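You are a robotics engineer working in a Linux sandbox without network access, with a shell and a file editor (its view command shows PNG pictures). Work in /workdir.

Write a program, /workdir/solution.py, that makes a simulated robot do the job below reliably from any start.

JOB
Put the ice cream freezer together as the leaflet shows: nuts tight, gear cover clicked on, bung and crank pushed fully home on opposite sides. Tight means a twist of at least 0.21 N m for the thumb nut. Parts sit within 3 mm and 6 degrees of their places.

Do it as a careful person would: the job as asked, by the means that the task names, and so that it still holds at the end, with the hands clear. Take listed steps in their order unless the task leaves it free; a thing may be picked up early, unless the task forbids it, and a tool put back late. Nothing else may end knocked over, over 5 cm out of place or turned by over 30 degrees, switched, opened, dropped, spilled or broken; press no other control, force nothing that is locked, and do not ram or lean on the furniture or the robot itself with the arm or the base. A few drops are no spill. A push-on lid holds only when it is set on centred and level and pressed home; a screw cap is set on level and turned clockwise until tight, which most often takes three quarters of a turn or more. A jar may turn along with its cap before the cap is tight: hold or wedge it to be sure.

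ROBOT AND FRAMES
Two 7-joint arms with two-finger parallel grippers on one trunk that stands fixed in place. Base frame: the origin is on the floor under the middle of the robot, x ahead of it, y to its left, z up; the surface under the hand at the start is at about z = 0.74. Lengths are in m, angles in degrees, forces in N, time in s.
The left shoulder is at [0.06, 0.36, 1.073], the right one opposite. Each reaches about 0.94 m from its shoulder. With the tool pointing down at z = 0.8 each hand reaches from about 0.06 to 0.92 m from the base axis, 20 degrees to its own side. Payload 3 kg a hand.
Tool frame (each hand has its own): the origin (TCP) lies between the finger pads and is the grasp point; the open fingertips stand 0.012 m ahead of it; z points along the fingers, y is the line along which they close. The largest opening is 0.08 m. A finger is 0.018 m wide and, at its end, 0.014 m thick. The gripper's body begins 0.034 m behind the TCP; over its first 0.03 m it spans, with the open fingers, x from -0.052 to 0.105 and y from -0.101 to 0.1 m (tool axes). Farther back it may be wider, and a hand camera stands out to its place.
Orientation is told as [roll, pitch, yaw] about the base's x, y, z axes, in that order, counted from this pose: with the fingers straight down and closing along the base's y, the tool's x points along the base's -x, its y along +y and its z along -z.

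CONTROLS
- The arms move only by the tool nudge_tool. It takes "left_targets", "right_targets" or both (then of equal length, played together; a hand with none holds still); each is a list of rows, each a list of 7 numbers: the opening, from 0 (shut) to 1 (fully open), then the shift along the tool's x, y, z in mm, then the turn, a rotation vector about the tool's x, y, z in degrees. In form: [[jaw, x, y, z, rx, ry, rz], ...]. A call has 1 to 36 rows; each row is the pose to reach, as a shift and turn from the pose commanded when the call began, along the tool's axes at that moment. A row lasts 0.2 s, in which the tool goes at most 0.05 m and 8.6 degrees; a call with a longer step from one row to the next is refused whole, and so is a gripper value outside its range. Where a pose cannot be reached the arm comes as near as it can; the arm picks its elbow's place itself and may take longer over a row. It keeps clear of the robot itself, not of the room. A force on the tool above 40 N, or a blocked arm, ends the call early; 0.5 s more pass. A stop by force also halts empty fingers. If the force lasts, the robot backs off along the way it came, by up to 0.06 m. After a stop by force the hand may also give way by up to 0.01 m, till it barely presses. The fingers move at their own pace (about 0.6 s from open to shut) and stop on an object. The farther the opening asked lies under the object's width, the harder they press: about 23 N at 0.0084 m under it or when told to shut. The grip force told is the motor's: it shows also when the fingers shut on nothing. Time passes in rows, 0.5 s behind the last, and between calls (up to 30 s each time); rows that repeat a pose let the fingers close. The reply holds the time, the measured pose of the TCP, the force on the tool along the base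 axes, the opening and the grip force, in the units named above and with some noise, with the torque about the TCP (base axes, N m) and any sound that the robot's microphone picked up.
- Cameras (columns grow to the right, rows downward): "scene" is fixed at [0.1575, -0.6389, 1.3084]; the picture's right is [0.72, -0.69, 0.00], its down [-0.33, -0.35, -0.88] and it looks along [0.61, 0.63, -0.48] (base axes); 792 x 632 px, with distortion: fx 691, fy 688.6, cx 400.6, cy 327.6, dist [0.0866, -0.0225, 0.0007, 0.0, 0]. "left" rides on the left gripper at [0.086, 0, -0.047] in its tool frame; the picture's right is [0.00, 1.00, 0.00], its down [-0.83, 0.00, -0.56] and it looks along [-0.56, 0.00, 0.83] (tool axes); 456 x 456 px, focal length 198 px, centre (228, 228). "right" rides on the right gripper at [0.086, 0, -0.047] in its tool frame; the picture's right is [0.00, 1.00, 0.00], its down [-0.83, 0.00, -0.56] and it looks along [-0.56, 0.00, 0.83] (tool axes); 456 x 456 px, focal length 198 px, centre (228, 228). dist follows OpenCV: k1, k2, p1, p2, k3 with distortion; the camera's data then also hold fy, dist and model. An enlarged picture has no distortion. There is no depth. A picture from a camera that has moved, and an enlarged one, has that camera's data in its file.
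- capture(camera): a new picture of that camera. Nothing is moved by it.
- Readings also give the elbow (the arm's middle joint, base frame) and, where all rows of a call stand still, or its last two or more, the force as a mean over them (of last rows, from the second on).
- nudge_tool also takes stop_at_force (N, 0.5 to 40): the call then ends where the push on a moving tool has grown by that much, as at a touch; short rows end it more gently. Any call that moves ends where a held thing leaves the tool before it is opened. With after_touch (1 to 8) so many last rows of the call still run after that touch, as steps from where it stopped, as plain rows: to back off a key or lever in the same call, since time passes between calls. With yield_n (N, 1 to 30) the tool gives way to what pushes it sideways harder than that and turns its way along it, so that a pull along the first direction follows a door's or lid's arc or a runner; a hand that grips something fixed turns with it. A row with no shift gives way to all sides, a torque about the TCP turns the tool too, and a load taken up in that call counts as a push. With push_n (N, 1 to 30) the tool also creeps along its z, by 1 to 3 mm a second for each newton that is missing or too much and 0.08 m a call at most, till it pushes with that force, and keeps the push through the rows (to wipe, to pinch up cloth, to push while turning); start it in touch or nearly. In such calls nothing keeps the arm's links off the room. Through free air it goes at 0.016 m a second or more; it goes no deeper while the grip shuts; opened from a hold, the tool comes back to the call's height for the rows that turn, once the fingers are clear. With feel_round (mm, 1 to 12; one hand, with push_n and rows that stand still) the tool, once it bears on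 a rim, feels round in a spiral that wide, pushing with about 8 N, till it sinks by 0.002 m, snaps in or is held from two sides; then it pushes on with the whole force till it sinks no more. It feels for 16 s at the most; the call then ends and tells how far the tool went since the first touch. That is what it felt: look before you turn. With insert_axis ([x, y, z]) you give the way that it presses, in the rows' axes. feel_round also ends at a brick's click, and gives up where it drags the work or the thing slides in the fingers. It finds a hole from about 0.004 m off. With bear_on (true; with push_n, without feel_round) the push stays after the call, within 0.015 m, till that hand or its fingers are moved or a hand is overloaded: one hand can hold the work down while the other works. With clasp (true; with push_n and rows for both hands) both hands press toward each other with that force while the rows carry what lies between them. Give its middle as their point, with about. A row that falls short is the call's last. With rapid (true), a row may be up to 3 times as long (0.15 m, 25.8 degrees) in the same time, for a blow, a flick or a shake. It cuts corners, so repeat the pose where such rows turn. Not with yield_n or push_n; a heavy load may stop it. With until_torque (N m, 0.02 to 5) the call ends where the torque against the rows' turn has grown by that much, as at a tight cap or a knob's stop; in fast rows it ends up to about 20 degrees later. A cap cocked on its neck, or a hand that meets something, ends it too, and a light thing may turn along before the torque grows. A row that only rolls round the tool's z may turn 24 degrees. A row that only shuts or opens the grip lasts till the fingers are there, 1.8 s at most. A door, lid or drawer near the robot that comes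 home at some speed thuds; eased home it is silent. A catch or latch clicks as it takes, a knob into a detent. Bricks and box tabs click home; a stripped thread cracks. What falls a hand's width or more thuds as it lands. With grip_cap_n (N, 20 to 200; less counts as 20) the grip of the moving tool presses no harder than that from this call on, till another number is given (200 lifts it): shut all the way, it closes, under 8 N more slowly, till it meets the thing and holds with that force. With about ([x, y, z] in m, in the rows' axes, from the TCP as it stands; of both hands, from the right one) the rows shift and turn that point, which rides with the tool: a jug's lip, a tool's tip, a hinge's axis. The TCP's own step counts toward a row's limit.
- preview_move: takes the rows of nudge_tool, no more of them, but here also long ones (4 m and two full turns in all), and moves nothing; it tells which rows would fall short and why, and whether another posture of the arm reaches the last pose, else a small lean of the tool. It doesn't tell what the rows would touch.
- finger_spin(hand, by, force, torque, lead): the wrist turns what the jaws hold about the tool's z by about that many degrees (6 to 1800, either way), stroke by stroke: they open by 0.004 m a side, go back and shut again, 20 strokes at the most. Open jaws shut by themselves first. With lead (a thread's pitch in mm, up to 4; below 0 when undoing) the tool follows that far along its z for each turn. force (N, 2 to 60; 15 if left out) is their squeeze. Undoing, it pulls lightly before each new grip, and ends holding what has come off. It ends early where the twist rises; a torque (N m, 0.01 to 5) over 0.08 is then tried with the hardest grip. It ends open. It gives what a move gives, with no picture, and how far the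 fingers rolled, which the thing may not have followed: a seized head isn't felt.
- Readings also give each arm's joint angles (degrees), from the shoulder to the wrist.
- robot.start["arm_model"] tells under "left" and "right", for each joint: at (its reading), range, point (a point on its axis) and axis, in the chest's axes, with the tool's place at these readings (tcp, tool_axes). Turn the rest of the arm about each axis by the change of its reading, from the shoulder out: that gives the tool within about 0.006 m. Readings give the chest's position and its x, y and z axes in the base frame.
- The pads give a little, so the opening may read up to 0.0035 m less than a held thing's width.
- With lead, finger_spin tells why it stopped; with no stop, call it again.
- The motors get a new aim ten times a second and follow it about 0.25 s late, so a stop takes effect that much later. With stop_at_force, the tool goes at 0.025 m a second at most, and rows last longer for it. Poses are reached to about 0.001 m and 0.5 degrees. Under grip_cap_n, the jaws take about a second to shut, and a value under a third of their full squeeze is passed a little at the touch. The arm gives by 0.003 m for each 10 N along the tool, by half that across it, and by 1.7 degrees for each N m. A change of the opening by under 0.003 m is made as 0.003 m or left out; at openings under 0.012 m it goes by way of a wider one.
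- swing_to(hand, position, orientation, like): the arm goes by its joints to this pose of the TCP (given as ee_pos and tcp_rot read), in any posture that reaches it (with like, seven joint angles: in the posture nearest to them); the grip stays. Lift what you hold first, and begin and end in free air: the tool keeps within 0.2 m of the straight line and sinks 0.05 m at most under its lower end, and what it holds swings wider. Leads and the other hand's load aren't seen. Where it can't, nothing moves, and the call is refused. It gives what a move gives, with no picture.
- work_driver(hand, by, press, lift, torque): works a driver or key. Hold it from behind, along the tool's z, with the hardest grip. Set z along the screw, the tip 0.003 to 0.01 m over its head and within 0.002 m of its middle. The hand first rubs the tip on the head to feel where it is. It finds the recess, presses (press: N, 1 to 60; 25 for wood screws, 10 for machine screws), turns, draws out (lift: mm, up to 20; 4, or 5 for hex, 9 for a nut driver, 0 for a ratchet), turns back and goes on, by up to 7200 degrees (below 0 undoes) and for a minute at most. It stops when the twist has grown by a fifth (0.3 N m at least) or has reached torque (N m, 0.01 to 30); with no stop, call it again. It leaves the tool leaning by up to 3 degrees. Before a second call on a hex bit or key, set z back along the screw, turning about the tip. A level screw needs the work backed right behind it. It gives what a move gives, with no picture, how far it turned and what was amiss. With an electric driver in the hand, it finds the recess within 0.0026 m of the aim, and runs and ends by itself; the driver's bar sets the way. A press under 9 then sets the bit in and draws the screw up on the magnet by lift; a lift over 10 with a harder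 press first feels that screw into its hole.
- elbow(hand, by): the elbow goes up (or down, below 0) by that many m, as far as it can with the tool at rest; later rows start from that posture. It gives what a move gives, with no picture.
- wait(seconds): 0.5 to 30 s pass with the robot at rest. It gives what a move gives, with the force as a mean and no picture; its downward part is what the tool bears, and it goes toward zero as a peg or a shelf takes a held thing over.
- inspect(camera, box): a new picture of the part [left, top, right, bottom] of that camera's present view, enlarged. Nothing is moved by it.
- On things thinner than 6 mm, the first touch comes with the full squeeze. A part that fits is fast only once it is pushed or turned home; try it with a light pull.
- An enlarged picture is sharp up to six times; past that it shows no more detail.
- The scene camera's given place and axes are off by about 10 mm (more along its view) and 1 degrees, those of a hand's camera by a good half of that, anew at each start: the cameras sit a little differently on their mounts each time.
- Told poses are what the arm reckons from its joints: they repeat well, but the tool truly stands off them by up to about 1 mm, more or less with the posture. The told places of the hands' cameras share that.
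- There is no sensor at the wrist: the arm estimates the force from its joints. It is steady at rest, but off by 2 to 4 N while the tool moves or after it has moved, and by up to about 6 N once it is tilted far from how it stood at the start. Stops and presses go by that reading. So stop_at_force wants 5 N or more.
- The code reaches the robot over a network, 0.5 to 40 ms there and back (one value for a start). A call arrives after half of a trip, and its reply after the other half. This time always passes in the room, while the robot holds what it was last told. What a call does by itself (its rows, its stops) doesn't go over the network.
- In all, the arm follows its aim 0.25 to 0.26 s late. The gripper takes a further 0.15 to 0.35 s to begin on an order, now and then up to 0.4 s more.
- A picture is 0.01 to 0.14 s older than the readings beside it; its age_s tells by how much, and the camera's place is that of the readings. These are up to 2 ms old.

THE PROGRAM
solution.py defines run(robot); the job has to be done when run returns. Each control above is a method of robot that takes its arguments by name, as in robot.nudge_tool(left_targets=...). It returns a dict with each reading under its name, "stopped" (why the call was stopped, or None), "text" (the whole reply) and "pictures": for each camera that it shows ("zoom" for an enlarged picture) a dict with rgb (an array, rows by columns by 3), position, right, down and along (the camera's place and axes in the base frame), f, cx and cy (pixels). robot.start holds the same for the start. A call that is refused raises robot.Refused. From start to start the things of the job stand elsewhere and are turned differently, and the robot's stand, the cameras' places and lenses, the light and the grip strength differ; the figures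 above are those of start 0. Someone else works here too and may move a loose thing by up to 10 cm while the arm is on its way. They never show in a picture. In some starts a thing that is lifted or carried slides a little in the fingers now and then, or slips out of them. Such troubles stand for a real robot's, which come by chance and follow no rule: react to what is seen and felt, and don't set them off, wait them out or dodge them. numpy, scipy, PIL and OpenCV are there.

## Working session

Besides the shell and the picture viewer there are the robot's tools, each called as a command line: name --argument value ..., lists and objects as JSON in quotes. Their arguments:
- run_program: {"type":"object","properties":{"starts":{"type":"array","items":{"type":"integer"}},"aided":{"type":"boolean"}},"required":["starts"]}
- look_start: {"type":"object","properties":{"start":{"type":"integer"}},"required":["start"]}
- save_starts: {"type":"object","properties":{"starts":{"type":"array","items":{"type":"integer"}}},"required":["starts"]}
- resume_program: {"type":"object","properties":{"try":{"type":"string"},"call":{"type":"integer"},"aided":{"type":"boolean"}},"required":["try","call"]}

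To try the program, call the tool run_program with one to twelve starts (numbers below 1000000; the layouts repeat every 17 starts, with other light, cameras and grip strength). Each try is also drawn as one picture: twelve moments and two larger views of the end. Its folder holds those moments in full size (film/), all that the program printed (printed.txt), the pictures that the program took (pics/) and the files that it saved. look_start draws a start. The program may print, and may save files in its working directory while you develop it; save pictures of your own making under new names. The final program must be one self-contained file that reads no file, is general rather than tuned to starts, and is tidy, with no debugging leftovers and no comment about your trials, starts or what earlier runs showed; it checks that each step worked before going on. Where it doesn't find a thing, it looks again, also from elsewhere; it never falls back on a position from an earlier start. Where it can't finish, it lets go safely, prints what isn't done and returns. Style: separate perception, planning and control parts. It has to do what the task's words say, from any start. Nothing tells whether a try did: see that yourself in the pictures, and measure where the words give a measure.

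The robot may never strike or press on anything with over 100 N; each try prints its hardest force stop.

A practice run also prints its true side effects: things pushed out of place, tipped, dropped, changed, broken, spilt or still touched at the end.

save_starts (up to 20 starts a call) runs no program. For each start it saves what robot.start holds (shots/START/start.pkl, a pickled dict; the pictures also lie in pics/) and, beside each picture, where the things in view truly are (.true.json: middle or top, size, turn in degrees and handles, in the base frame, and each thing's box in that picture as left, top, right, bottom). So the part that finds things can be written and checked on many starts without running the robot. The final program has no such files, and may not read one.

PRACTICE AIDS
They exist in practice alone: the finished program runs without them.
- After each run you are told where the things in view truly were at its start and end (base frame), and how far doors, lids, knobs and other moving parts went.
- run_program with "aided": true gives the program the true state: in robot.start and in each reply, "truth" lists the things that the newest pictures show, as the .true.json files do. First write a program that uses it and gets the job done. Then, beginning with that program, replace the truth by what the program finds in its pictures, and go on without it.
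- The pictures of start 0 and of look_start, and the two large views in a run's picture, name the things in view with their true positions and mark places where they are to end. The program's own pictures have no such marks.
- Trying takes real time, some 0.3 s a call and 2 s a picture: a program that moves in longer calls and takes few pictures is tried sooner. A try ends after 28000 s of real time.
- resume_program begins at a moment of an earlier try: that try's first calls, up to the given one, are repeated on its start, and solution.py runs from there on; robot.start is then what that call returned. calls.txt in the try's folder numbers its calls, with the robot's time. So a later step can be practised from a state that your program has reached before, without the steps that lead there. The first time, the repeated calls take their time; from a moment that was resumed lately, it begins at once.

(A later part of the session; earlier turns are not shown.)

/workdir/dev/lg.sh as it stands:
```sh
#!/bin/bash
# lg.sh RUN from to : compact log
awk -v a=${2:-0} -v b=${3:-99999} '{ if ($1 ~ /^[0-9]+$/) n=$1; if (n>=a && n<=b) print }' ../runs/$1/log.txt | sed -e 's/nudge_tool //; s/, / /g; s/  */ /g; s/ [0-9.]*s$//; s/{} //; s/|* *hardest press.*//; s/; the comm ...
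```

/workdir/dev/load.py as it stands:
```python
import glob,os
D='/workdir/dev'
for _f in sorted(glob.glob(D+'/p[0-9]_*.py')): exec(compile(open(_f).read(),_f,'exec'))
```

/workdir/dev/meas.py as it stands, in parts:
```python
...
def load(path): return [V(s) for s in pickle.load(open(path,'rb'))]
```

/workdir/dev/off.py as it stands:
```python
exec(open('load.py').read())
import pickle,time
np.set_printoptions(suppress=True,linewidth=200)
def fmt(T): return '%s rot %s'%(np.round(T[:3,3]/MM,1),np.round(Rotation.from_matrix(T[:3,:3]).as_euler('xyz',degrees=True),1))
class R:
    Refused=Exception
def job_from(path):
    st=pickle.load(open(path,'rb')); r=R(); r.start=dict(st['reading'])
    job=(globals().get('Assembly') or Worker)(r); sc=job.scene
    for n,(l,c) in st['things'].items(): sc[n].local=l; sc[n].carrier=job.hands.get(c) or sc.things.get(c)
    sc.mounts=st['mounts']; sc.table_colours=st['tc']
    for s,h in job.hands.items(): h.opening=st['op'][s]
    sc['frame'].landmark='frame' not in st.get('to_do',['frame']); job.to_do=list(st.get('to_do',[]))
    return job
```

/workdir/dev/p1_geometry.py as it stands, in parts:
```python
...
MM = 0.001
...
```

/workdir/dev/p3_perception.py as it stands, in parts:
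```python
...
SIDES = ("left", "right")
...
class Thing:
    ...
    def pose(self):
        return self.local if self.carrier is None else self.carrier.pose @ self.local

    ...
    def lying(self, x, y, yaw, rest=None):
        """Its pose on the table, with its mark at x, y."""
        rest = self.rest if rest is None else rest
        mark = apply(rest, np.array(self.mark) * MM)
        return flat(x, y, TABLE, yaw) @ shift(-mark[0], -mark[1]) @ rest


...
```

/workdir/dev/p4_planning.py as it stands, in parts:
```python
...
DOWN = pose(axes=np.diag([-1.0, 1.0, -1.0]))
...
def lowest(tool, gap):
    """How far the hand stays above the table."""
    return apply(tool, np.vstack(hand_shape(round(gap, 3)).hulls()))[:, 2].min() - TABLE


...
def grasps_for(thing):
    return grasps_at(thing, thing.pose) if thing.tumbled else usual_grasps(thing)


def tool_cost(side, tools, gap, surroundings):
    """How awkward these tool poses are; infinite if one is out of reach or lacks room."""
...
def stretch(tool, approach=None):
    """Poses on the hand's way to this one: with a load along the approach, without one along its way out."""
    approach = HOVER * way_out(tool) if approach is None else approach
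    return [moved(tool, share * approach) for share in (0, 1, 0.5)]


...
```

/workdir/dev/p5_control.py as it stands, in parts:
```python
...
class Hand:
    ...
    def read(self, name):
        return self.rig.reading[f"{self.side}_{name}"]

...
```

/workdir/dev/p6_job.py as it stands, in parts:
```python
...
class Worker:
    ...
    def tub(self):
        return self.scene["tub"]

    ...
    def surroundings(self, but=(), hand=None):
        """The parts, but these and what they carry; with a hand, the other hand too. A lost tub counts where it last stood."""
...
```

run_program --starts '[81,82,83,84,85,86,87,88,89,90,91,92]'

```text
start 81: the program ran to its end; ended at 1234 s after 546 calls; force stops 0; side effects: none; picture: runs/045_start81/film.png
truly, at the start (base frame, m): wooden freezer tub middle [0.787, 0.097, 0.839], turned -79.0 degrees; cream can middle [0.802, 0.298, 0.81], turned -99.0 degrees; dasher middle [0.822, 0.452, 0.841], turned -75.0 degrees; can lid middle [0.642, 0.351, 0.754], turned -72.0 degrees; gear frame middle [0.667, -0.161, 0.755], turned -98.0 degrees; drive gear middle [0.634, 0.474, 0.751], turned -91.0 degrees; freezer crank middle [0.628, -0.272, 0.752], turned -73.0 degrees; wooden bung middle [0.557, 0.244, 0.75], turned -108.0 degrees; gear cover middle [0.78, -0.322, 0.761], turned -15.0 degrees; thumb nut middle [0.605, 0.116, 0.747], turned -9.0 degrees; thumb nut middle [0.577, 0.002, 0.747], turned 3.0 degrees; dasher block middle [0.822, 0.452, 0.751], turned -75.0 degrees
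truly, at the end (base frame, m): wooden freezer tub middle [0.67, 0.055, 0.839], turned -134.0 degrees; dasher middle [0.672, 0.058, 0.855], turned -135.0 degrees; can lid middle [0.672, 0.058, 0.9], turned -67.0 degrees; gear frame middle [0.648, 0.032, 0.933], turned -134.0 degrees; drive gear middle [0.634, 0.474, 0.751], turned -91.0 degrees; freezer crank middle [0.628, -0.272, 0.752], turned -73.0 degrees; wooden bung middle [0.749, 0.136, 0.845], turned -134.0 degrees; gear cover middle [0.78, -0.322, 0.761], turned -15.0 degrees; thumb nut middle [0.527, 0.218, 0.753], turned -87.0 degrees; thumb nut middle [0.747, -0.015, 0.935], turned 175.0 degrees
244 ['first nut'] the load slipped out of the right hand
246 ['first nut'] the first nut is not where it should be
267 ['first nut'] the load slipped out of the right hand
269 ['first nut'] the first nut is not where it should be
solution.py:2643: UserWarning: Gimbal lock detected. Setting third angle to zero since it is not possible to uniquely determine all angles.
  if before: before(*a,**k)
436 ['second nut'] the load slipped out of the left hand
437 ['second nut'] the second nut is not where it should be
449 ['second nut'] the second nut is not where it should be
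449 ['second nut'] no grasp serves for the second nut
462 ['second nut'] the second nut is not where it should be
462 ['second nut'] no grasp serves for the second nut
478 ['second nut'] the second nut is not where it should be
478 ['second nut'] no grasp serves for the second nut
496 ['second nut'] the second nut is not where it should be
496 ['second nut'] no grasp serves for the second nut
513 ['second nut'] the second nut is not where it should be
513 ['second nut'] no grasp serves for the second nut
529 ['second nut'] the second nut is not where it should be
529 ['second nut'] no grasp serves for the second nut
542 ['second nut'] the second nut is not where it should be
542 ['second nut'] no grasp serves for the second nut
STOP 542 Trouble('no grasp serves for the second nut') ['build:2208', 'persist:2083', 'g:2644', 'fit:2216', 'plan:2396']

start 82: the program ran to its end; ended at 977 s after 544 calls; force stops 0; side effects: none; picture: runs/045_start82/film.png
truly, at the start (base frame, m): wooden freezer tub middle [0.792, 0.074, 0.839], turned -102.0 degrees; cream can middle [0.818, 0.277, 0.81], turned -95.0 degrees; dasher middle [0.839, 0.441, 0.841], turned -96.0 degrees; can lid middle [0.685, 0.32, 0.754], turned -75.0 degrees; gear frame middle [0.775, -0.149, 0.755], turned -90.0 degrees; drive gear middle [0.621, 0.459, 0.751], turned -113.0 degrees; freezer crank middle [0.628, -0.245, 0.752], turned -64.0 degrees; wooden bung middle [0.568, 0.257, 0.75], turned -78.0 degrees; gear cover middle [0.869, -0.308, 0.761], turned -8.0 degrees; thumb nut middle [0.569, 0.148, 0.747], turned 3.0 degrees; thumb nut middle [0.611, 0.053, 0.747], turned 26.0 degrees; dasher block middle [0.839, 0.441, 0.751], turned -96.0 degrees
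truly, at the end (base frame, m): wooden freezer tub middle [0.677, 0.062, 0.839], turned -135.0 degrees; cream can middle [0.68, 0.064, 0.824], turned -94.0 degrees; can lid middle [0.68, 0.064, 0.9], turned -74.0 degrees; gear frame middle [0.656, 0.04, 0.933], turned -135.0 degrees; freezer crank middle [0.587, -0.03, 0.903], turned -134.0 degrees; wooden bung middle [0.757, 0.142, 0.845], turned -135.0 degrees; gear cover middle [0.68, 0.065, 0.956], turned -8.0 degrees; thumb nut middle [0.606, 0.138, 0.935], turned -14.0 degrees; thumb nut middle [0.753, -0.009, 0.935], turned 69.0 degrees
ALL DONE

start 83: the program ran to its end; ended at 955 s after 521 calls; force stops 0; side effects: none; picture: runs/045_start83/film.png
truly, at the start (base frame, m): wooden freezer tub middle [0.786, 0.077, 0.839], turned -85.0 degrees; cream can middle [0.847, 0.308, 0.81], turned -94.0 degrees; dasher middle [0.863, 0.454, 0.841], turned -60.0 degrees; can lid middle [0.669, 0.331, 0.754], turned -98.0 degrees; gear frame middle [0.791, -0.142, 0.755], turned -90.0 degrees; drive gear middle [0.651, 0.435, 0.751], turned -94.0 degrees; freezer crank middle [0.712, -0.317, 0.752], turned -61.0 degrees; wooden bung middle [0.561, 0.14, 0.75], turned -67.0 degrees; gear cover middle [0.857, -0.311, 0.761], turned 15.0 degrees; thumb nut middle [0.624, 0.139, 0.747], turned -6.0 degrees; thumb nut middle [0.594, 0.05, 0.747], turned -15.0 degrees
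truly, at the end (base frame, m): wooden freezer tub middle [0.673, 0.057, 0.839], turned -134.0 degrees; cream can middle [0.676, 0.059, 0.824], turned -108.0 degrees; can lid middle [0.676, 0.059, 0.9], turned -98.0 degrees; gear frame middle [0.651, 0.035, 0.933], turned -134.0 degrees; freezer crank middle [0.583, -0.035, 0.903], turned -134.0 degrees; wooden bung middle [0.752, 0.137, 0.845], turned -134.0 degrees; gear cover middle [0.675, 0.06, 0.956], turned 16.0 degrees; thumb nut middle [0.601, 0.132, 0.935], turned -27.0 degrees; thumb nut middle [0.75, -0.014, 0.935], turned 6.0 degrees
ALL DONE

start 84: the program ran to its end; ended at 957 s after 509 calls; force stops 0; side effects: none; picture: runs/045_start84/film.png
truly, at the start (base frame, m): wooden freezer tub middle [0.801, 0.073, 0.839], turned -95.0 degrees; cream can middle [0.818, 0.307, 0.81], turned -102.0 degrees; dasher middle [0.776, 0.457, 0.841], turned -74.0 degrees; can lid middle [0.682, 0.309, 0.754], turned -87.0 degrees; gear frame middle [0.735, -0.138, 0.755], turned -91.0 degrees; drive gear middle [0.626, 0.473, 0.751], turned -64.0 degrees; freezer crank middle [0.66, -0.313, 0.752], turned -80.0 degrees; wooden bung middle [0.564, 0.263, 0.75], turned -68.0 degrees; gear cover middle [0.898, -0.302, 0.761], turned -4.0 degrees; thumb nut middle [0.606, 0.141, 0.747], turned 19.0 degrees; thumb nut middle [0.605, 0.084, 0.747], turned -35.0 degrees
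truly, at the end (base frame, m): wooden freezer tub middle [0.676, 0.064, 0.839], turned -135.0 degrees; cream can middle [0.678, 0.066, 0.824], turned -102.0 degrees; can lid middle [0.678, 0.067, 0.9], turned -87.0 degrees; gear frame middle [0.655, 0.041, 0.933], turned -135.0 degrees; freezer crank middle [0.585, -0.028, 0.903], turned -135.0 degrees; wooden bung middle [0.756, 0.143, 0.845], turned -135.0 degrees; gear cover middle [0.679, 0.066, 0.956], turned -4.0 degrees; thumb nut middle [0.605, 0.139, 0.935], turned 16.0 degrees; thumb nut middle [0.752, -0.008, 0.935], turned -53.0 degrees
ALL DONE

start 85: the program ran to its end; ended at 1061 s after 581 calls; force stops 0; side effects: none; picture: runs/045_start85/film.png
truly, at the start (base frame, m): wooden freezer tub middle [0.77, 0.102, 0.839], turned -94.0 degrees; cream can middle [0.816, 0.296, 0.81], turned -102.0 degrees; dasher middle [0.861, 0.423, 0.841], turned -85.0 degrees; can lid middle [0.674, 0.299, 0.754], turned -87.0 degrees; gear frame middle [0.75, -0.122, 0.755], turned -95.0 degrees; drive gear middle [0.661, 0.439, 0.751], turned -73.0 degrees; freezer crank middle [0.599, -0.276, 0.752], turned -83.0 degrees; wooden bung middle [0.583, 0.291, 0.75], turned -81.0 degrees; gear cover middle [0.788, -0.272, 0.761], turned 33.0 degrees; thumb nut middle [0.577, 0.187, 0.747], turned 31.0 degrees; thumb nut middle [0.595, 0.122, 0.747], turned -29.0 degrees
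truly, at the end (base frame, m): wooden freezer tub middle [0.677, 0.062, 0.839], turned -135.0 degrees; cream can middle [0.679, 0.065, 0.824], turned -103.0 degrees; dasher middle [0.68, 0.065, 0.855], turned -135.0 degrees; can lid middle [0.68, 0.065, 0.9], turned -81.0 degrees; gear frame middle [0.656, 0.04, 0.933], turned -135.0 degrees; drive gear middle [0.68, 0.065, 0.939], turned -45.0 degrees; freezer crank middle [0.586, -0.029, 0.903], turned -135.0 degrees; wooden bung middle [0.757, 0.142, 0.845], turned -135.0 degrees; gear cover middle [0.68, 0.064, 0.956], turned 32.0 degrees; thumb nut middle [0.606, 0.138, 0.935], turned 4.0 degrees; thumb nut middle [0.753, -0.009, 0.935], turned -27.0 degrees
84 ['bung'] the bung is not where it should be
264 ['frame'] the load slipped out of the right hand
266 ['frame'] the frame is not where it should be
ALL DONE

start 86: the program ran to its end; ended at 1036 s after 562 calls; force stops 0; side effects: none; picture: runs/045_start86/film.png
truly, at the start (base frame, m): wooden freezer tub middle [0.806, 0.104, 0.839], turned -84.0 degrees; cream can middle [0.8, 0.302, 0.81], turned -78.0 degrees; dasher middle [0.79, 0.429, 0.841], turned -96.0 degrees; can lid middle [0.666, 0.331, 0.754], turned -91.0 degrees; gear frame middle [0.747, -0.123, 0.755], turned -82.0 degrees; drive gear middle [0.587, 0.436, 0.751], turned -82.0 degrees; freezer crank middle [0.684, -0.297, 0.752], turned -68.0 degrees; wooden bung middle [0.592, 0.221, 0.75], turned -92.0 degrees; gear cover middle [0.838, -0.323, 0.761], turned -13.0 degrees; thumb nut middle [0.595, 0.16, 0.747], turned -4.0 degrees; thumb nut middle [0.584, 0.031, 0.747], turned -2.0 degrees; dasher block middle [0.79, 0.429, 0.751], turned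 -96.0 degrees
truly, at the end (base frame, m): wooden freezer tub middle [0.674, 0.06, 0.839], turned -135.0 degrees; cream can middle [0.677, 0.063, 0.824], turned -92.0 degrees; can lid middle [0.677, 0.062, 0.9], turned -81.0 degrees; gear frame middle [0.652, 0.037, 0.933], turned -135.0 degrees; freezer crank middle [0.583, -0.032, 0.903], turned -135.0 degrees; gear cover middle [0.676, 0.061, 0.956], turned -14.0 degrees; thumb nut middle [0.603, 0.136, 0.935], turned -31.0 degrees; thumb nut middle [0.749, -0.011, 0.935], turned -1.0 degrees
31 ['bung'] the load slipped out of the left hand
32 ['bung'] the first nut is not where it should be
ALL DONE

start 87: the program ran to its end; ended at 1028 s after 565 calls; force stops 0; side effects: none; picture: runs/045_start87/film.png
truly, at the start (base frame, m): wooden freezer tub middle [0.811, 0.087, 0.839], turned -97.0 degrees; cream can middle [0.772, 0.303, 0.81], turned -100.0 degrees; dasher middle [0.796, 0.458, 0.841], turned -129.0 degrees; can lid middle [0.61, 0.335, 0.754], turned -72.0 degrees; gear frame middle [0.759, -0.146, 0.755], turned -91.0 degrees; drive gear middle [0.659, 0.486, 0.751], turned -108.0 degrees; freezer crank middle [0.722, -0.274, 0.752], turned -95.0 degrees; wooden bung middle [0.637, 0.233, 0.75], turned -115.0 degrees; gear cover middle [0.852, -0.31, 0.761], turned -12.0 degrees; thumb nut middle [0.563, 0.184, 0.747], turned -26.0 degrees; thumb nut middle [0.643, 0.032, 0.747], turned 0.0 degrees
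truly, at the end (base frame, m): wooden freezer tub middle [0.68, 0.062, 0.839], turned -134.0 degrees; cream can middle [0.683, 0.064, 0.824], turned -99.0 degrees; can lid middle [0.682, 0.064, 0.9], turned -71.0 degrees; gear frame middle [0.659, 0.04, 0.933], turned -134.0 degrees; freezer crank middle [0.591, -0.031, 0.903], turned -134.0 degrees; gear cover middle [0.682, 0.064, 0.956], turned -10.0 degrees; thumb nut middle [0.608, 0.137, 0.935], turned -31.0 degrees; thumb nut middle [0.757, -0.008, 0.935], turned 5.0 degrees
ALL DONE

start 88: the program ran to its end; ended at 1052 s after 578 calls; force stops 0; side effects: none; picture: runs/045_start88/film.png
truly, at the start (base frame, m): wooden freezer tub middle [0.774, 0.088, 0.839], turned -111.0 degrees; cream can middle [0.799, 0.3, 0.81], turned -89.0 degrees; dasher middle [0.789, 0.439, 0.841], turned -63.0 degrees; can lid middle [0.629, 0.34, 0.754], turned -104.0 degrees; gear frame middle [0.775, -0.149, 0.755], turned -90.0 degrees; drive gear middle [0.621, 0.471, 0.751], turned -99.0 degrees; freezer crank middle [0.654, -0.267, 0.752], turned -114.0 degrees; wooden bung middle [0.596, 0.151, 0.75], turned -85.0 degrees; gear cover middle [0.867, -0.292, 0.761], turned -9.0 degrees; thumb nut middle [0.554, 0.076, 0.747], turned 2.0 degrees; thumb nut middle [0.56, -0.007, 0.747], turned -6.0 degrees
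truly, at the end (base frame, m): wooden freezer tub middle [0.675, 0.055, 0.839], turned -135.0 degrees; cream can middle [0.678, 0.057, 0.824], turned -104.0 degrees; dasher middle [0.678, 0.057, 0.855], turned -135.0 degrees; can lid middle [0.678, 0.057, 0.9], turned -99.0 degrees; gear frame middle [0.653, 0.032, 0.933], turned -135.0 degrees; drive gear middle [0.678, 0.056, 0.939], turned -135.0 degrees; freezer crank middle [0.585, -0.038, 0.903], turned -135.0 degrees; wooden bung middle [0.755, 0.134, 0.845], turned -135.0 degrees; gear cover middle [0.677, 0.056, 0.956], turned -9.0 degrees; thumb nut middle [0.604, 0.13, 0.935], turned -51.0 degrees; thumb nut middle [0.751, -0.017, 0.935], turned -2.0 degrees
178 ['dasher'] the load slipped out of the left hand
179 ['dasher'] the dasher is not where it should be
ALL DONE

start 89: the program ran to its end; ended at 1151 s after 573 calls; force stops 0; side effects: none; picture: runs/045_start89/film.png
truly, at the start (base frame, m): wooden freezer tub middle [0.771, 0.109, 0.839], turned -82.0 degrees; cream can middle [0.822, 0.306, 0.81], turned -95.0 degrees; dasher middle [0.837, 0.444, 0.841], turned -95.0 degrees; can lid middle [0.671, 0.331, 0.754], turned -94.0 degrees; gear frame middle [0.807, -0.126, 0.755], turned -92.0 degrees; drive gear middle [0.701, 0.479, 0.751], turned -73.0 degrees; freezer crank middle [0.719, -0.28, 0.752], turned -100.0 degrees; wooden bung middle [0.598, 0.237, 0.75], turned -123.0 degrees; gear cover middle [0.921, -0.296, 0.761], turned -22.0 degrees; thumb nut middle [0.579, 0.151, 0.747], turned 18.0 degrees; thumb nut middle [0.567, 0.065, 0.747], turned 16.0 degrees
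truly, at the end (base frame, m): wooden freezer tub middle [0.68, 0.059, 0.839], turned -137.0 degrees; cream can middle [0.682, 0.06, 0.824], turned -112.0 degrees; dasher middle [0.681, 0.06, 0.855], turned -136.0 degrees; can lid middle [0.681, 0.06, 0.9], turned -100.0 degrees; gear frame middle [0.657, 0.038, 0.933], turned -137.0 degrees; drive gear middle [0.681, 0.061, 0.939], turned -47.0 degrees; freezer crank middle [0.585, -0.029, 0.903], turned -137.0 degrees; wooden bung middle [0.763, 0.135, 0.845], turned -137.0 degrees; gear cover middle [0.682, 0.061, 0.956], turned -25.0 degrees; thumb nut middle [0.612, 0.138, 0.935], turned 22.0 degrees; thumb nut middle [0.753, -0.016, 0.935], turned -49.0 degrees
32 ['bung'] the first nut is not where it should be
261 ['first nut'] the first nut is not where it should be
ALL DONE

start 90: the program ran to its end; ended at 606 s after 303 calls; force stops 0; side effects: none; picture: runs/045_start90/film.png
truly, at the start (base frame, m): wooden freezer tub middle [0.802, 0.079, 0.839], turned -81.0 degrees; cream can middle [0.832, 0.298, 0.81], turned -65.0 degrees; dasher middle [0.884, 0.461, 0.841], turned -87.0 degrees; can lid middle [0.668, 0.359, 0.754], turned -102.0 degrees; gear frame middle [0.775, -0.149, 0.755], turned -90.0 degrees; drive gear middle [0.7, 0.482, 0.751], turned -89.0 degrees; freezer crank middle [0.663, -0.269, 0.752], turned -65.0 degrees; wooden bung middle [0.689, 0.26, 0.75], turned -119.0 degrees; gear cover middle [0.843, -0.307, 0.761], turned 7.0 degrees; thumb nut middle [0.568, 0.171, 0.747], turned -16.0 degrees; thumb nut middle [0.589, -0.025, 0.747], turned -21.0 degrees
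truly, at the end (base frame, m): wooden freezer tub middle [0.669, 0.051, 0.84], turned -134.0 degrees; cream can middle [0.934, 0.374, 0.786], turned -64.0 degrees; dasher middle [0.884, 0.464, 0.841], turned -75.0 degrees; can lid middle [0.668, 0.359, 0.754], turned -102.0 degrees; gear frame middle [0.775, -0.149, 0.755], turned -90.0 degrees; drive gear middle [0.7, 0.482, 0.751], turned -89.0 degrees; freezer crank middle [0.663, -0.269, 0.752], turned -65.0 degrees; wooden bung middle [0.748, 0.132, 0.845], turned -134.0 degrees; gear cover middle [0.843, -0.307, 0.761], turned 7.0 degrees; thumb nut middle [0.711, 0.28, 0.747], turned -51.0 degrees; thumb nut middle [0.611, -0.12, 0.747], turned -22.0 degrees
154 ['can'] the load slipped out of the left hand
155 ['can'] the can is not where it should be
179 ['can'] the can was not found
204 ['can'] the can was not found
223 ['can'] the can was not found
241 ['can'] the can was not found
261 ['can'] the can was not found
284 ['can'] the can was not found
301 ['can'] the can was not found
STOP 301 Trouble('the can was not found') ['build:2208', 'persist:2083', 'g:2644', 'fit:2213', 'find_lost:2258', 'search:1946']

start 91: the program ran to its end; ended at 1110 s after 587 calls; force stops 0; side effects: none; picture: runs/045_start91/film.png
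truly, at the start (base frame, m): wooden freezer tub middle [0.765, 0.087, 0.839], turned -103.0 degrees; cream can middle [0.816, 0.3, 0.81], turned -71.0 degrees; dasher middle [0.91, 0.447, 0.841], turned -118.0 degrees; can lid middle [0.681, 0.3, 0.754], turned -86.0 degrees; gear frame middle [0.775, -0.149, 0.755], turned -90.0 degrees; drive gear middle [0.62, 0.436, 0.751], turned -95.0 degrees; freezer crank middle [0.608, -0.152, 0.752], turned -93.0 degrees; wooden bung middle [0.598, 0.29, 0.75], turned -99.0 degrees; gear cover middle [0.846, -0.301, 0.761], turned -4.0 degrees; thumb nut middle [0.566, 0.124, 0.747], turned -12.0 degrees; thumb nut middle [0.593, 0.008, 0.747], turned -19.0 degrees
truly, at the end (base frame, m): wooden freezer tub middle [0.679, 0.06, 0.839], turned -136.0 degrees; cream can middle [0.682, 0.061, 0.824], turned -72.0 degrees; can lid middle [0.682, 0.061, 0.9], turned -87.0 degrees; gear frame middle [0.656, 0.038, 0.933], turned -136.0 degrees; freezer crank middle [0.585, -0.03, 0.903], turned -136.0 degrees; wooden bung middle [0.76, 0.137, 0.845], turned -136.0 degrees; gear cover middle [0.681, 0.062, 0.956], turned -5.0 degrees; thumb nut middle [0.609, 0.137, 0.935], turned -26.0 degrees; thumb nut middle [0.753, -0.014, 0.935], turned -47.0 degrees
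32 ['bung'] the first nut is not where it should be
ALL DONE

start 92: the program ran to its end; ended at 982 s after 543 calls; force stops 0; side effects: none; picture: runs/045_start92/film.png
truly, at the start (base frame, m): wooden freezer tub middle [0.772, 0.095, 0.839], turned -85.0 degrees; cream can middle [0.821, 0.287, 0.81], turned -95.0 degrees; dasher middle [0.909, 0.438, 0.841], turned -80.0 degrees; can lid middle [0.691, 0.303, 0.754], turned -83.0 degrees; gear frame middle [0.825, -0.127, 0.755], turned -93.0 degrees; drive gear middle [0.671, 0.443, 0.751], turned -125.0 degrees; freezer crank middle [0.631, -0.285, 0.752], turned -94.0 degrees; wooden bung middle [0.594, 0.246, 0.75], turned -81.0 degrees; gear cover middle [0.788, -0.313, 0.761], turned -25.0 degrees; thumb nut middle [0.557, 0.179, 0.747], turned -6.0 degrees; thumb nut middle [0.576, -0.015, 0.747], turned 32.0 degrees
truly, at the end (base frame, m): wooden freezer tub middle [0.676, 0.058, 0.839], turned -135.0 degrees; cream can middle [0.678, 0.06, 0.824], turned -95.0 degrees; can lid middle [0.678, 0.06, 0.9], turned -83.0 degrees; gear frame middle [0.654, 0.036, 0.933], turned -135.0 degrees; freezer crank middle [0.585, -0.034, 0.903], turned -135.0 degrees; gear cover middle [0.678, 0.06, 0.956], turned -25.0 degrees; thumb nut middle [0.604, 0.134, 0.935], turned -32.0 degrees; thumb nut middle [0.752, -0.013, 0.935], turned 45.0 degrees
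ALL DONE
```

```bash
cd /workdir/dev; grep "^##" ../runs/045_start81/log.txt | sed -n '/\[24[0-9]\]/,/\[47[0-9]\]/p' | cut -c1-170; ./lg.sh 045_start81 428 450 200 | grep -v "^##"; echo; ./lg.sh 045_start90 143 182 200
```

```text
## [244] TROUBLE the load slipped out of the right hand ['insert', 'carry', 'travel', 'follow', 'play']
## [244] checkpoint recover_244
## [246] TROUBLE the first nut is not where it should be ['_run_module_as_main', '_run_code', 'recover', 'lose']
## [248] checkpoint firstnut_248
## [252] suspects first nut [[588.0, -162.0], [956.0, -426.0]] near [ 593. -159.]
## [257] identify first nut [ 588. -162.] [ 589.4 -161.6  740. ] rot [0.  0.  3.9] 
## [257] grip first nut right [ 589.4 -161.6  755. ] rot [180.    0.  -41.1]
## [267] TROUBLE the load slipped out of the right hand ['insert', 'carry', 'travel', 'follow', 'play']
## [267] checkpoint recover_267
## [269] TROUBLE the first nut is not where it should be ['_run_module_as_main', '_run_code', 'recover', 'lose']
## [272] checkpoint firstnut_272
## [277] suspects first nut [[624.0, -110.0], [956.0, -426.0]] near [ 589. -162.]
## [282] identify first nut [ 624. -110.] [ 624.3 -110.2  754.6] rot [ 179.8    1.  -165.5] tumbled
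## [282] grip tub left [598.7 -24.3 918.7] rot [179.9   0.   46.9]
## [297] grip first nut right [ 624.3 -110.2  753.6] rot [-179.7    0.9 -135.5]
## [308] take_over first nut right A [ 660.  240. 1100.] rot [90. 15. 15.] B [ 656.4  253.5 1100. ] rot [-75. -90.   0.]
## [322] set_down first nut [ 610. -120.  740.] rot [   0.     0.  -165.5]
## [330] grip tub left [610.1  22.4 919. ] rot [180.   -0.   45.9]
## [342] grip first nut right [ 609.7 -121.   755. ] rot [-180.     0.   -75.5]
## [363] release first nut [-0.6 -0.4  6. ] rot [ 0.1  0.3 -0. ]
## [387] holds_fast False
## [417] holds_fast True
## [423] DONE first nut [ -1.  104.  187.3] rot [ 0.1  0.3 -0. ] short -0.7 clicks 0
## [423] checkpoint secondnut_423
## [423] grip second nut left [590.6 200.2 755. ] rot [-180.   -0.  135.]
## [436] TROUBLE the load slipped out of the left hand ['insert', 'carry', 'travel', 'follow', 'play']
## [436] checkpoint recover_436
## [437] TROUBLE the second nut is not where it should be ['_run_module_as_main', '_run_code', 'recover', 'lose']
## [440] checkpoint secondnut_440
## [444] suspects second nut [[528.0, 214.0], [532.0, 714.0]] near [610. 221.]
## [449] identify second nut [528. 214.] [534.1 218.  753.6] rot [161.   89.4 -16. ] tumbled
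## [449] TROUBLE the second nut is not where it should be ['_run_module_as_main', '_run_code', 'fit', 'plan', 'lose']
## [449] TROUBLE no grasp serves for the second nut ['_run_module_as_main', '_run_code', 'fit', 'plan']
## [449] checkpoint recover_449
## [453] checkpoint secondnut_453
## [457] suspects second nut [[528.0, 214.0], [532.0, 714.0]] near [534. 218.]
## [462] identify second nut [528. 214.] [534.1 217.7 753.2] rot [-178.    89.8    4.9] tumbled
## [462] TROUBLE the second nut is not where it should be ['_run_module_as_main', '_run_code', 'fit', 'plan', 'lose']
## [462] TROUBLE no grasp serves for the second nut ['_run_module_as_main', '_run_code', 'fit', 'plan']
## [462] checkpoint recover_462
## [465] checkpoint secondnut_465
## [471] suspects second nut [[528.0, 218.0], [532.0, 714.0]] near [534. 218.]
429 left 2 [0.6 -0.3 -1.9 34.9 0.4 0.1 0.2] -> [0.5912 0.2002 0.7901] [-0.1 0.0 -44.9] F [-2.4 -1.1 0.6] J [20 29 -3] gap 0.0478 0 t 820.7
430 left 2 [0.6 0.1 -0.7 27.1 -0.1 0.0 0.1] {'stop_at_force': 10} -> [0.5908 0.1992 0.7632] [-0.1 0.0 -44.9] F [-3.0 -0.3 0.6] J [20 33 -2] gap 0.0478 0 t 822.3
431 left 1 [0.6 0.6 0.3 8.2 -0.1 0.0 0.1] {'stop_at_force': 10} -> [0.5902 0.1994 0.7547] [-0.1 0.0 -45.2] F [-2.8 -1.1 0.3] J [20 34 -2] gap 0.0478 0 t 823.3
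432 left 2 [0.0 0.0 0.0 0.0 0.0 0.0 0.0] -> [0.5904 0.2 0.7546] [-0.1 0.0 -45.4] F [-3.3 -0.1 0.5] J [20 34 -2] gap 0.027 40 t 824.6
433 left 3 [0.0 0.0 -0.0 -10.0 0.0 0.0 0.0] -> [0.5901 0.2 0.7647] [-0.1 0.0 -45.4] F [-2.7 -0.8 -1.1] J [20 33 -2] gap 0.027 40 t 825.8
434 left 3 [0.0 0.0 -0.0 -20.0 0.0 0.0 0.0] -> [0.5901 0.2002 0.7853] [-0.1 0.0 -45.4] F [-2.4 -1.6 0.2] J [20 30 -3] gap 0.027 40 t 826.9
# agree second nut [0.97 0.94] left [ 0.6 -0.5 14.2] rot [-179.6 -0.3 134.5] v120
436 left 12 [0.0 -56.6 -44.4 -190.1 0.1 -0.7 -0.5] -> [0.6108 0.2212 0.9452] [-0.1 0.0 -45.3] F [-0.4 -2.3 1.5] J [17 12 -3] gap 0.0 30 t 830.0 stopped in row 8 (left hand): the held thing left the to
437 wait right 0 {'seconds': 1} -> [0.4202 -0.4997 1.1214] [0.1 5.2 25.1] F [0.7 -0.2 -0.8] J [-4 -29 -14] gap 0.0602 0 t 831.5
438 left 2 [0.2 0.0 0.0 0.0 0.0 0.0 0.0] -> [0.6107 0.2212 0.9452] [-0.1 0.0 -45.4] F [-0.5 -2.5 2.0] J [17 12 -3] gap 0.012 0 t 832.8
439 left 3 [0.2 0.0 -0.1 -54.8 0.0 0.0 0.0] -> [0.6103 0.221 1.0003] [-0.1 0.0 -45.4] F [1.0 1.0 0.2] J [17 8 -3] gap 0.012 0 t 834.0
440 right 2 [0.9 0.0 0.0 0.0 0.0 0.0 0.0] -> [0.4204 -0.4996 1.1213] [0.1 5.2 25.1] F [0.9 -0.1 -1.0] J [-4 -29 -14] gap 0.0722 0 t 835.3
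441 left 6 [1.0 21.5 90.5 -119.8 -0.1 0.0 24.6] -> [0.6603 0.3003 1.1202] [-0.2 -0.4 -70.1] F [-1.4 -0.6 -0.3] J [11 8 -5] gap 0.08 0 t 837.1
443 left 15 [1.0 -169.4 -61.6 1.6 9.5 6.4 -114.8] -> [0.6608 0.1201 1.1184] [0.3 9.6 45.3] F [-1.5 1.0 -1.0] J [25 19 -7] gap 0.08 0 t 840.7
445 left 5 [0.8 17.6 77.8 101.9 -0.8 -4.3 6.8] -> [0.5807 0.151 1.0216] [-0.1 5.3 38.5] F [-0.5 -1.8 0.2] J [26 6 -6] gap 0.06 0 t 842.8
446 left 6 [0.8 41.5 89.9 123.2 -0.5 -5.3 8.5] {'stop_at_force': 15} -> [0.4831 0.1884 0.9024] [0.2 0.1 29.6] F [-0.6 -0.9 0.6] J [27 2 -5] gap 0.06 0 t 849.6
448 left 10 [0.8 -38.1 49.5 -0.1 0.1 -0.2 74.6] -> [0.4921 0.2504 0.9028] [-0.2 0.1 -45.0] F [0.1 -1.2 0.0] J [22 0 -7] gap 0.06 0 t 852.4
# agree second nut [0.97 0.98] [534.1 218. 753.6] rot [161. 89.4 -16. ] v121
450 wait right 0 {'seconds': 1} -> [0.4203 -0.4997 1.1213] [0.1 5.2 25.1] F [0.1 0.5 -0.9] J [-4 -29 -14] gap 0.0722 0 t 884.0

143 right 18 [0.6 463.7 -213.4 -98.9 -1.0 4.9 19.9] -> [0.4202 -0.4991 1.118] [0.1 5.0 25.0] F [-2.1 -0.4 0.0] J [14 -33 -29] gap 0.0479 0 t 285.1
144 left 11 [0.2 -300.6 17.6 92.2 1.7 -3.4 -27.1] -> [0.6921 0.3921 1.0018] [0.0 1.5 1.9] F [-0.5 1.1 -1.4] J [-5 19 2] gap 0.0201 0 t 287.9
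145 left 5 [0.2 -127.9 -54.6 54.5 0.2 -1.5 -13.1] {'stop_at_force': 15} -> [0.82 0.3426 0.9442] [-0.3 0.0 15.2] F [0.6 0.3 0.4] J [1 47 1] gap 0.0201 0 t 294.4
# agree can [0.95 0.98] [831.3 298. 740. ] rot [-0. 0. 0.] v37
147 left 2 [0.2 0.6 -0.6 35.2 -0.3 0.0 0.2] -> [0.8195 0.3418 0.9093] [0.0 0.3 15.2] F [1.6 0.3 0.5] J [1 49 1] gap 0.0201 0 t 295.4
148 left 2 [0.2 -0.2 -0.2 27.3 -0.0 -0.3 0.2] {'stop_at_force': 10} -> [0.8202 0.3415 0.8815] [0.4 -0.1 14.7] F [0.6 0.6 1.1] J [1 51 0] gap 0.0201 0 t 297.0
149 left 1 [0.2 0.5 0.3 7.5 0.4 0.1 -0.3] {'stop_at_force': 10} -> [0.819 0.3417 0.8743] [-0.3 0.0 15.2] F [1.1 0.1 1.0] J [1 51 1] gap 0.0201 0 t 297.9
150 left 2 [0.0 0.0 0.0 0.0 0.0 0.0 0.0] -> [0.8192 0.3415 0.8743] [-0.3 0.0 15.1] F [1.7 -0.8 0.5] J [1 52 1] gap 0.0031 38 t 299.2
151 left 3 [0.0 0.0 -0.1 -10.0 0.0 0.0 0.0] -> [0.8194 0.3416 0.8838] [-0.2 0.0 15.2] F [0.4 0.9 -3.6] J [1 51 1] gap 0.0031 38 t 300.4
152 left 3 [0.0 0.0 -0.1 -20.0 0.0 0.0 0.0] -> [0.8192 0.3419 0.9032] [-0.2 0.0 15.2] F [-0.2 0.0 -3.2] J [1 49 1] gap 0.0031 38 t 301.5
# agree can [0.97 0.93] left [ -0. -44. 134.3] rot [-179.8 0. -164.5] v38
154 left 18 [0.0 219.3 -195.8 -154.2 0.0 0.1 -1.2] -> [0.7889 0.2953 1.0641] [-0.3 -0.1 15.2] F [0.9 1.3 -0.3] J [4 36 1] gap 0.0 29 t 303.8 stopped in row 9 (left hand): the held thing left the tool 
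## [154] TROUBLE the load slipped out of the left hand ['insert' 'carry' 'travel' 'follow' 'play']
## [154] checkpoint recover_154
155 wait right 0 {'seconds': 1} -> [0.4205 -0.4991 1.1181] [0.1 4.9 25.0] F [-1.4 0.7 -0.1] J [14 -32 -29] gap 0.0479 0 t 305.4
## [155] TROUBLE the can is not where it should be ['_run_module_as_main' '_run_code' 'recover' 'lose']
156 left 2 [0.2 0.0 0.0 0.0 0.0 0.0 0.0] -> [0.7888 0.2956 1.064] [-0.3 0.0 15.2] F [1.4 0.3 -0.8] J [4 36 1] gap 0.0119 0 t 306.7
157 right 2 [0.7 0.0 0.0 0.0 0.0 0.0 0.0] -> [0.4198 -0.5 1.1181] [0.1 4.9 25.0] F [-1.3 0.8 0.1] J [14 -33 -29] gap 0.0598 0 t 308.7
## [157] checkpoint can_157
158 left 12 [1.0 123.1 37.7 -56.2 -0.2 0.2 85.2] -> [0.6608 0.3002 1.1197] [0.1 0.2 -70.4] F [1.8 -1.3 -2.8] J [-5 8 12] gap 0.0799 0 t 311.7
160 left 15 [1.0 -169.5 -61.2 -1.0 10.3 6.3 -115.0] -> [0.6604 0.1195 1.1205] [-0.4 9.9 45.4] F [-0.3 0.5 -2.7] J [12 19 8] gap 0.0799 0 t 315.3
## [161] suspects can [] near [801. 252.]
162 left 11 [1.0 -169.1 253.8 -30.8 -4.3 -9.2 45.3] -> [0.6004 0.4206 1.1202] [-0.1 0.2 -0.2] F [2.0 -1.2 -0.9] J [-4 -2 -2] gap 0.0799 0 t 318.6
## [163] suspects can [[940.0 2.0]] near [801. 252.]
164 left 12 [0.8 -125.0 -292.3 115.9 1.5 -16.0 11.7] -> [0.7242 0.1274 1.004] [0.2 -15.7 -11.9] F [0.9 0.5 -0.8] J [13 24 8] gap 0.0598 0 t 322.4
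165 left 3 [0.8 -37.2 -68.1 41.2 1.2 -4.3 2.9] {'stop_at_force': 15} -> [0.7566 0.051 0.9743] [0.1 -20.2 -14.9] F [2.0 0.9 -2.1] J [18 34 7] gap 0.0598 0 t 326.6
167 left 20 [0.8 363.3 347.9 -288.3 1.4 25.1 10.1] -> [0.4215 0.5024 1.12] [-0.5 5.0 -25.3] F [1.0 -0.3 -0.5] J [-10 -28 -9] gap 0.0598 0 t 331.3
168 elbow right 0 {'hand': 'right' 'by': 0.2} -> [0.4199 -0.4995 1.118] [0.1 4.9 25.0] F [-1.5 -1.0 0.6] J [4 -30 -20] gap 0.0598 0 t 332.3 right hand out of reach approached as far as the arm can: ro
169 right 16 [0.8 -438.8 102.3 80.3 -2.6 -19.9 -28.6] -> [0.7666 -0.2256 1.0009] [0.2 -15.1 53.7] F [-1.5 -1.7 1.4] J [16 29 -8] gap 0.0598 0 t 336.1
170 right 4 [0.8 -86.7 -26.1 50.9 -1.7 -4.9 -6.0] {'stop_at_force': 15} -> [0.8446 -0.162 0.9742] [-0.2 -20.0 59.7] F [-1.5 -1.8 -0.2] J [14 48 -4] gap 0.0598 0 t 340.7
# agree can [0.46 0. ] NO [1008.4 -139.7 789.9] rot [-171. 87.3 -83.1] v39
## [171] identify can [940. 2.] None 
172 right 15 [1.0 -58.6 265.1 -134.8 9.1 21.3 105.2] -> [0.6199 -0.0221 1.12] [0.2 10.1 -44.8] F [-3.7 -2.1 -0.1] J [48 21 -24] gap 0.0799 0 t 345.4
## [173] suspects can [] near [801. 252.]
174 elbow right 0 {'hand': 'right' 'by': 0.2} -> [0.6196 -0.0217 1.1201] [0.2 10.0 -44.7] F [-1.1 -0.2 2.5] J [48 21 -24] gap 0.0799 0 t 347.2 right hand out of reach approached as far as the arm can:
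175 right 15 [1.0 -131.0 -76.9 -23.3 10.1 -6.2 -114.4] -> [0.6598 -0.1703 1.1197] [0.2 -0.3 70.1] F [-1.3 2.1 0.1] J [34 13 -18] gap 0.0799 0 t 350.7
## [176] suspects can [] near [801. 252.]
177 elbow right 0 {'hand': 'right' 'by': 0.2} -> [0.6598 -0.1699 1.1198] [0.1 -0.2 69.9] F [-1.4 1.3 -0.4] J [34 13 -18] gap 0.0799 0 t 352.7 right hand out of reach approached as far as the arm can: 
178 right 10 [1.0 154.6 -14.2 -0.8 0.2 0.1 69.9] -> [0.62 -0.32 1.1207] [0.0 -0.2 0.0] F [-2.1 0.9 -0.2] J [30 0 -26] gap 0.0799 0 t 355.3
## [179] suspects can [] near [801. 252.]
## [179] TROUBLE the can was not found ['_run_module_as_main' '_run_code' 'fit' 'find_lost' 'search']
## [179] checkpoint recover_179
180 wait right 0 {'seconds': 1} -> [0.62 -0.32 1.1205] [0.0 -0.2 0.1] F [-2.2 0.7 -0.6] J [30 0 -26] gap 0.0799 0 t 358.1
181 left 2 [0.9 0.0 0.0 0.0 0.0 0.0 0.0] -> [0.4216 0.502 1.12] [-0.4 5.1 -25.2] F [-0.1 -0.4 -1.5] J [-10 -28 -8] gap 0.0721 0 t 359.4
## [181] checkpoint can_181
182 elbow right 0 {'hand': 'right' 'by': 0.2} -> [0.62 -0.3201 1.1205] [0.0 -0.2 0.1] F [-2.2 0.8 -0.6] J [30 0 -26] gap 0.0799 0 t 360.2 right hand out of reach approached as far as the arm can: row 
```

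View /workdir/runs/045_start90/film.png

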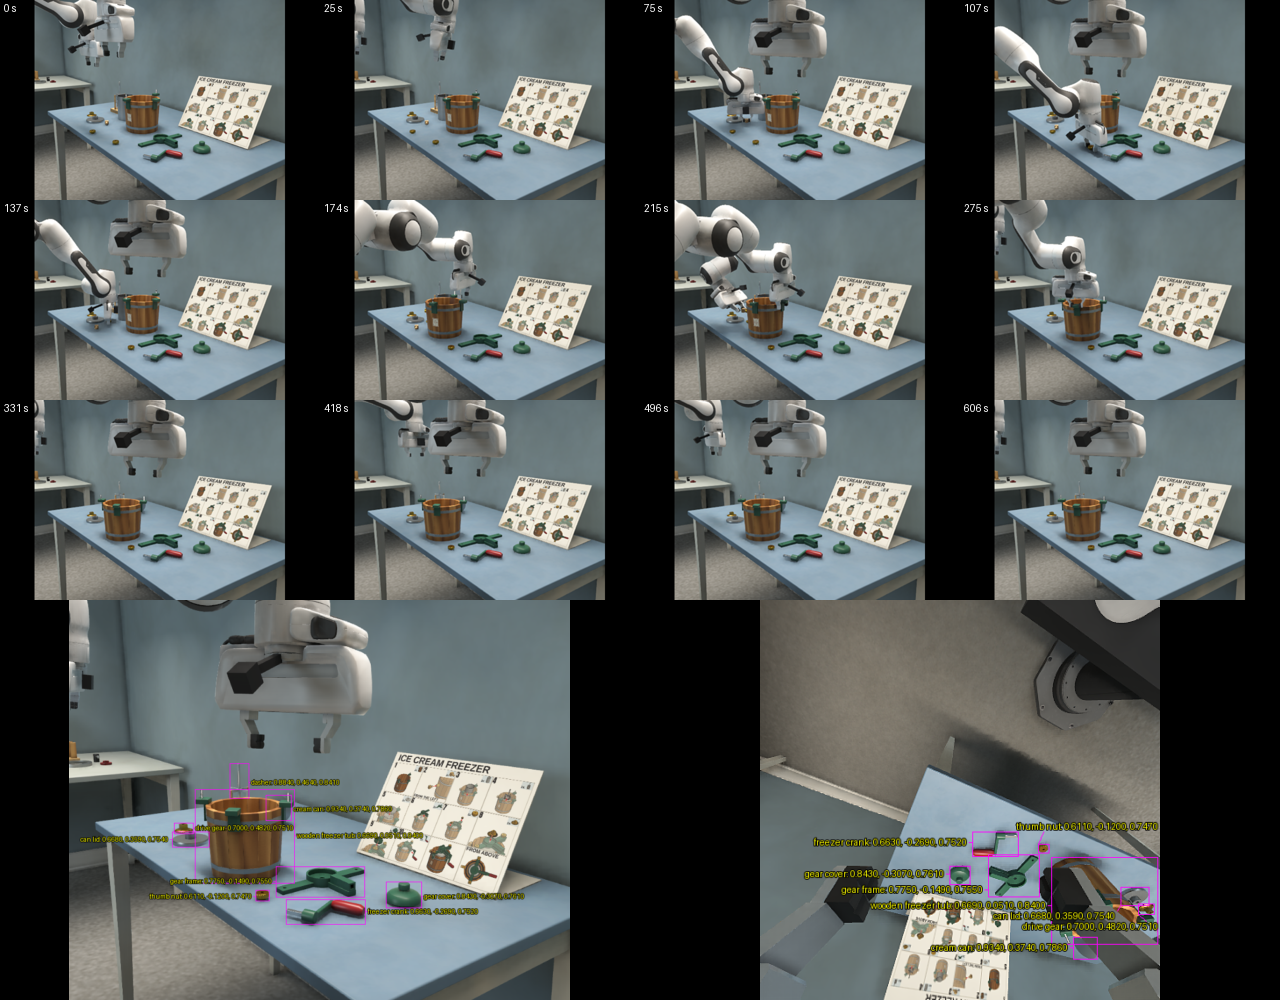

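```bash
cd /workdir/dev; cat mock2.py | head -70; cat > t16.py <<'E'
exec(open('off.py').read())
job=job_from('../runs/045_start81/ck_secondnut_453.pkl'); st=pickle.load(open('../runs/045_start81/views_id_449.pkl','rb'))['state']
t=job.scene['second nut']; t.local=st['things']['second nut'][0]; t.carrier=None
print(fmt(t.pose), t.tumbled, fmt(job.tub.pose))
around=job.surroundings([t]); G=grasps_for(t); print(len(G))
for g in G:
    T=t.pose@g.tool; print(fmt(T@DOWN), round(g.cost,1), [round(tool_cost(s,stretch(T),g.opening,around),1) for s in SIDES], 'low',round(lowest(t.lying(0,0,0)@g.tool,g.opening)/MM))
E
python3 t16.py | head -60
```

```text
# dry run of righting: layout, part, rest index, seed
import sys
args=sys.argv[1:]; sys.argv=sys.argv[:1]; __name__='m'
exec(open('mock.py').read())
def scenario(k,name,ri,seed):
    global J
    LOG.clear(); R=Fake(); J=Assembly(R); J.closing=None; sc=J.scene; t=time.time()
    for n,T in layout(k).items():
        if n in sc.things: sc[n].put(T)
    sc['dasher'].put(sc['dasher'].pose,sc['block'])
    for h in J.hands.values(): J.park(h)
    sc['tub'].put(PLACES[name].station if name!='bung' else sc['tub'].pose)
    for n in ORDER[:ORDER.index(name)]: sc[n].put(sc['tub'].pose@PLACES[n].pose,sc['tub']); J.to_do.pop(0)
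    for n in ('first nut','second nut'):
        if n in J.to_do and name!='bung': sc[n].put(flat(*{'first nut':(.61,.22),'second nut':(.61,-.12)}[n],TABLE))
    th=sc[name]; rng=np.random.RandomState(seed*100+k); others=J.surroundings([th])
    for i in range(200):
        w=th.lying(*(th.spot[:2]+rng.normal(0,.03+i*.001,2)),rng.uniform(0,360),th.rests[ri]); o=apply(w,np.vstack(th.shape.hulls()))
        if others.room_for(th.shape,w)>.002 and o[:,0].min()>.53 and o[:,0].max()<.95: break
    th.put(w); where0=fmt(w); n=len(grasps_for(th))
    try: J.fit(th); res='ok'
    except Exception as e: res='FAIL %r %s'%(e,[f'{f.name}:{f.lineno}' for f in traceback.extract_tb(e.__traceback__)][-4:])
    print(f'{k}/{name}/{ri}/{seed} {where0} grasps {n}: {res} calls {R.n} {time.time()-t:.0f}s\n   ',' '.join(LOG))
    seen=set()
    for f in R.flags:
        if f[0] not in seen: seen.add(f[0]); print('    flag',*f)
    sys.stdout.flush()
for a in args:
    k,name,ri,seed=a.split('/'); scenario(int(k),name.replace('_',' '),int(ri),int(seed))
[534.1 218.  753.6] rot [161.   89.4 -16. ] True [672.1  55.9 739.7] rot [   0.2   -0.1 -134.5]
12
[528.  217.7 756.4] rot [-0.3 44.4  2.8] 1.3 [inf, inf] low -232
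[527.1 217.6 757. ] rot [   0.2  -29.4 -177.1] 1.0 [inf, inf] low -179
[527.1 217.6 757. ] rot [-0.2 29.4  2.9] 1.0 [inf, inf] low -179
[526.2 217.6 757.4] rot [   0.2  -14.4 -177. ] 0.8 [inf, inf] low -122
[526.2 217.6 757.4] rot [-0.2 14.4  3. ] 0.8 [inf, inf] low -112
[525.2 217.5 753.5] rot [   0.2    0.6 -177. ] 0.0 [inf, np.float64(0.0)] low -103
[525.2 217.5 753.5] rot [-0.2 -0.6  3. ] 0.0 [inf, np.float64(0.0)] low -44
[524.1 217.5 757.4] rot [   0.2   15.6 -176.9] 0.8 [inf, np.float64(0.0)] low -86
[524.1 217.5 757.4] rot [ -0.2 -15.6   3.1] 0.8 [inf, np.float64(0.0)] low -30
[523.1 217.4 757. ] rot [   0.2   30.6 -176.9] 1.0 [inf, np.float64(0.1)] low -63
[521.1 217.3 760.4] rot [ -0.2 -30.6   3.1] 1.5 [inf, np.float64(2.2)] low -12
[522.3 217.4 756.3] rot [   0.3   45.6 -176.8] 1.3 [inf, np.float64(0.7)] low -35
```

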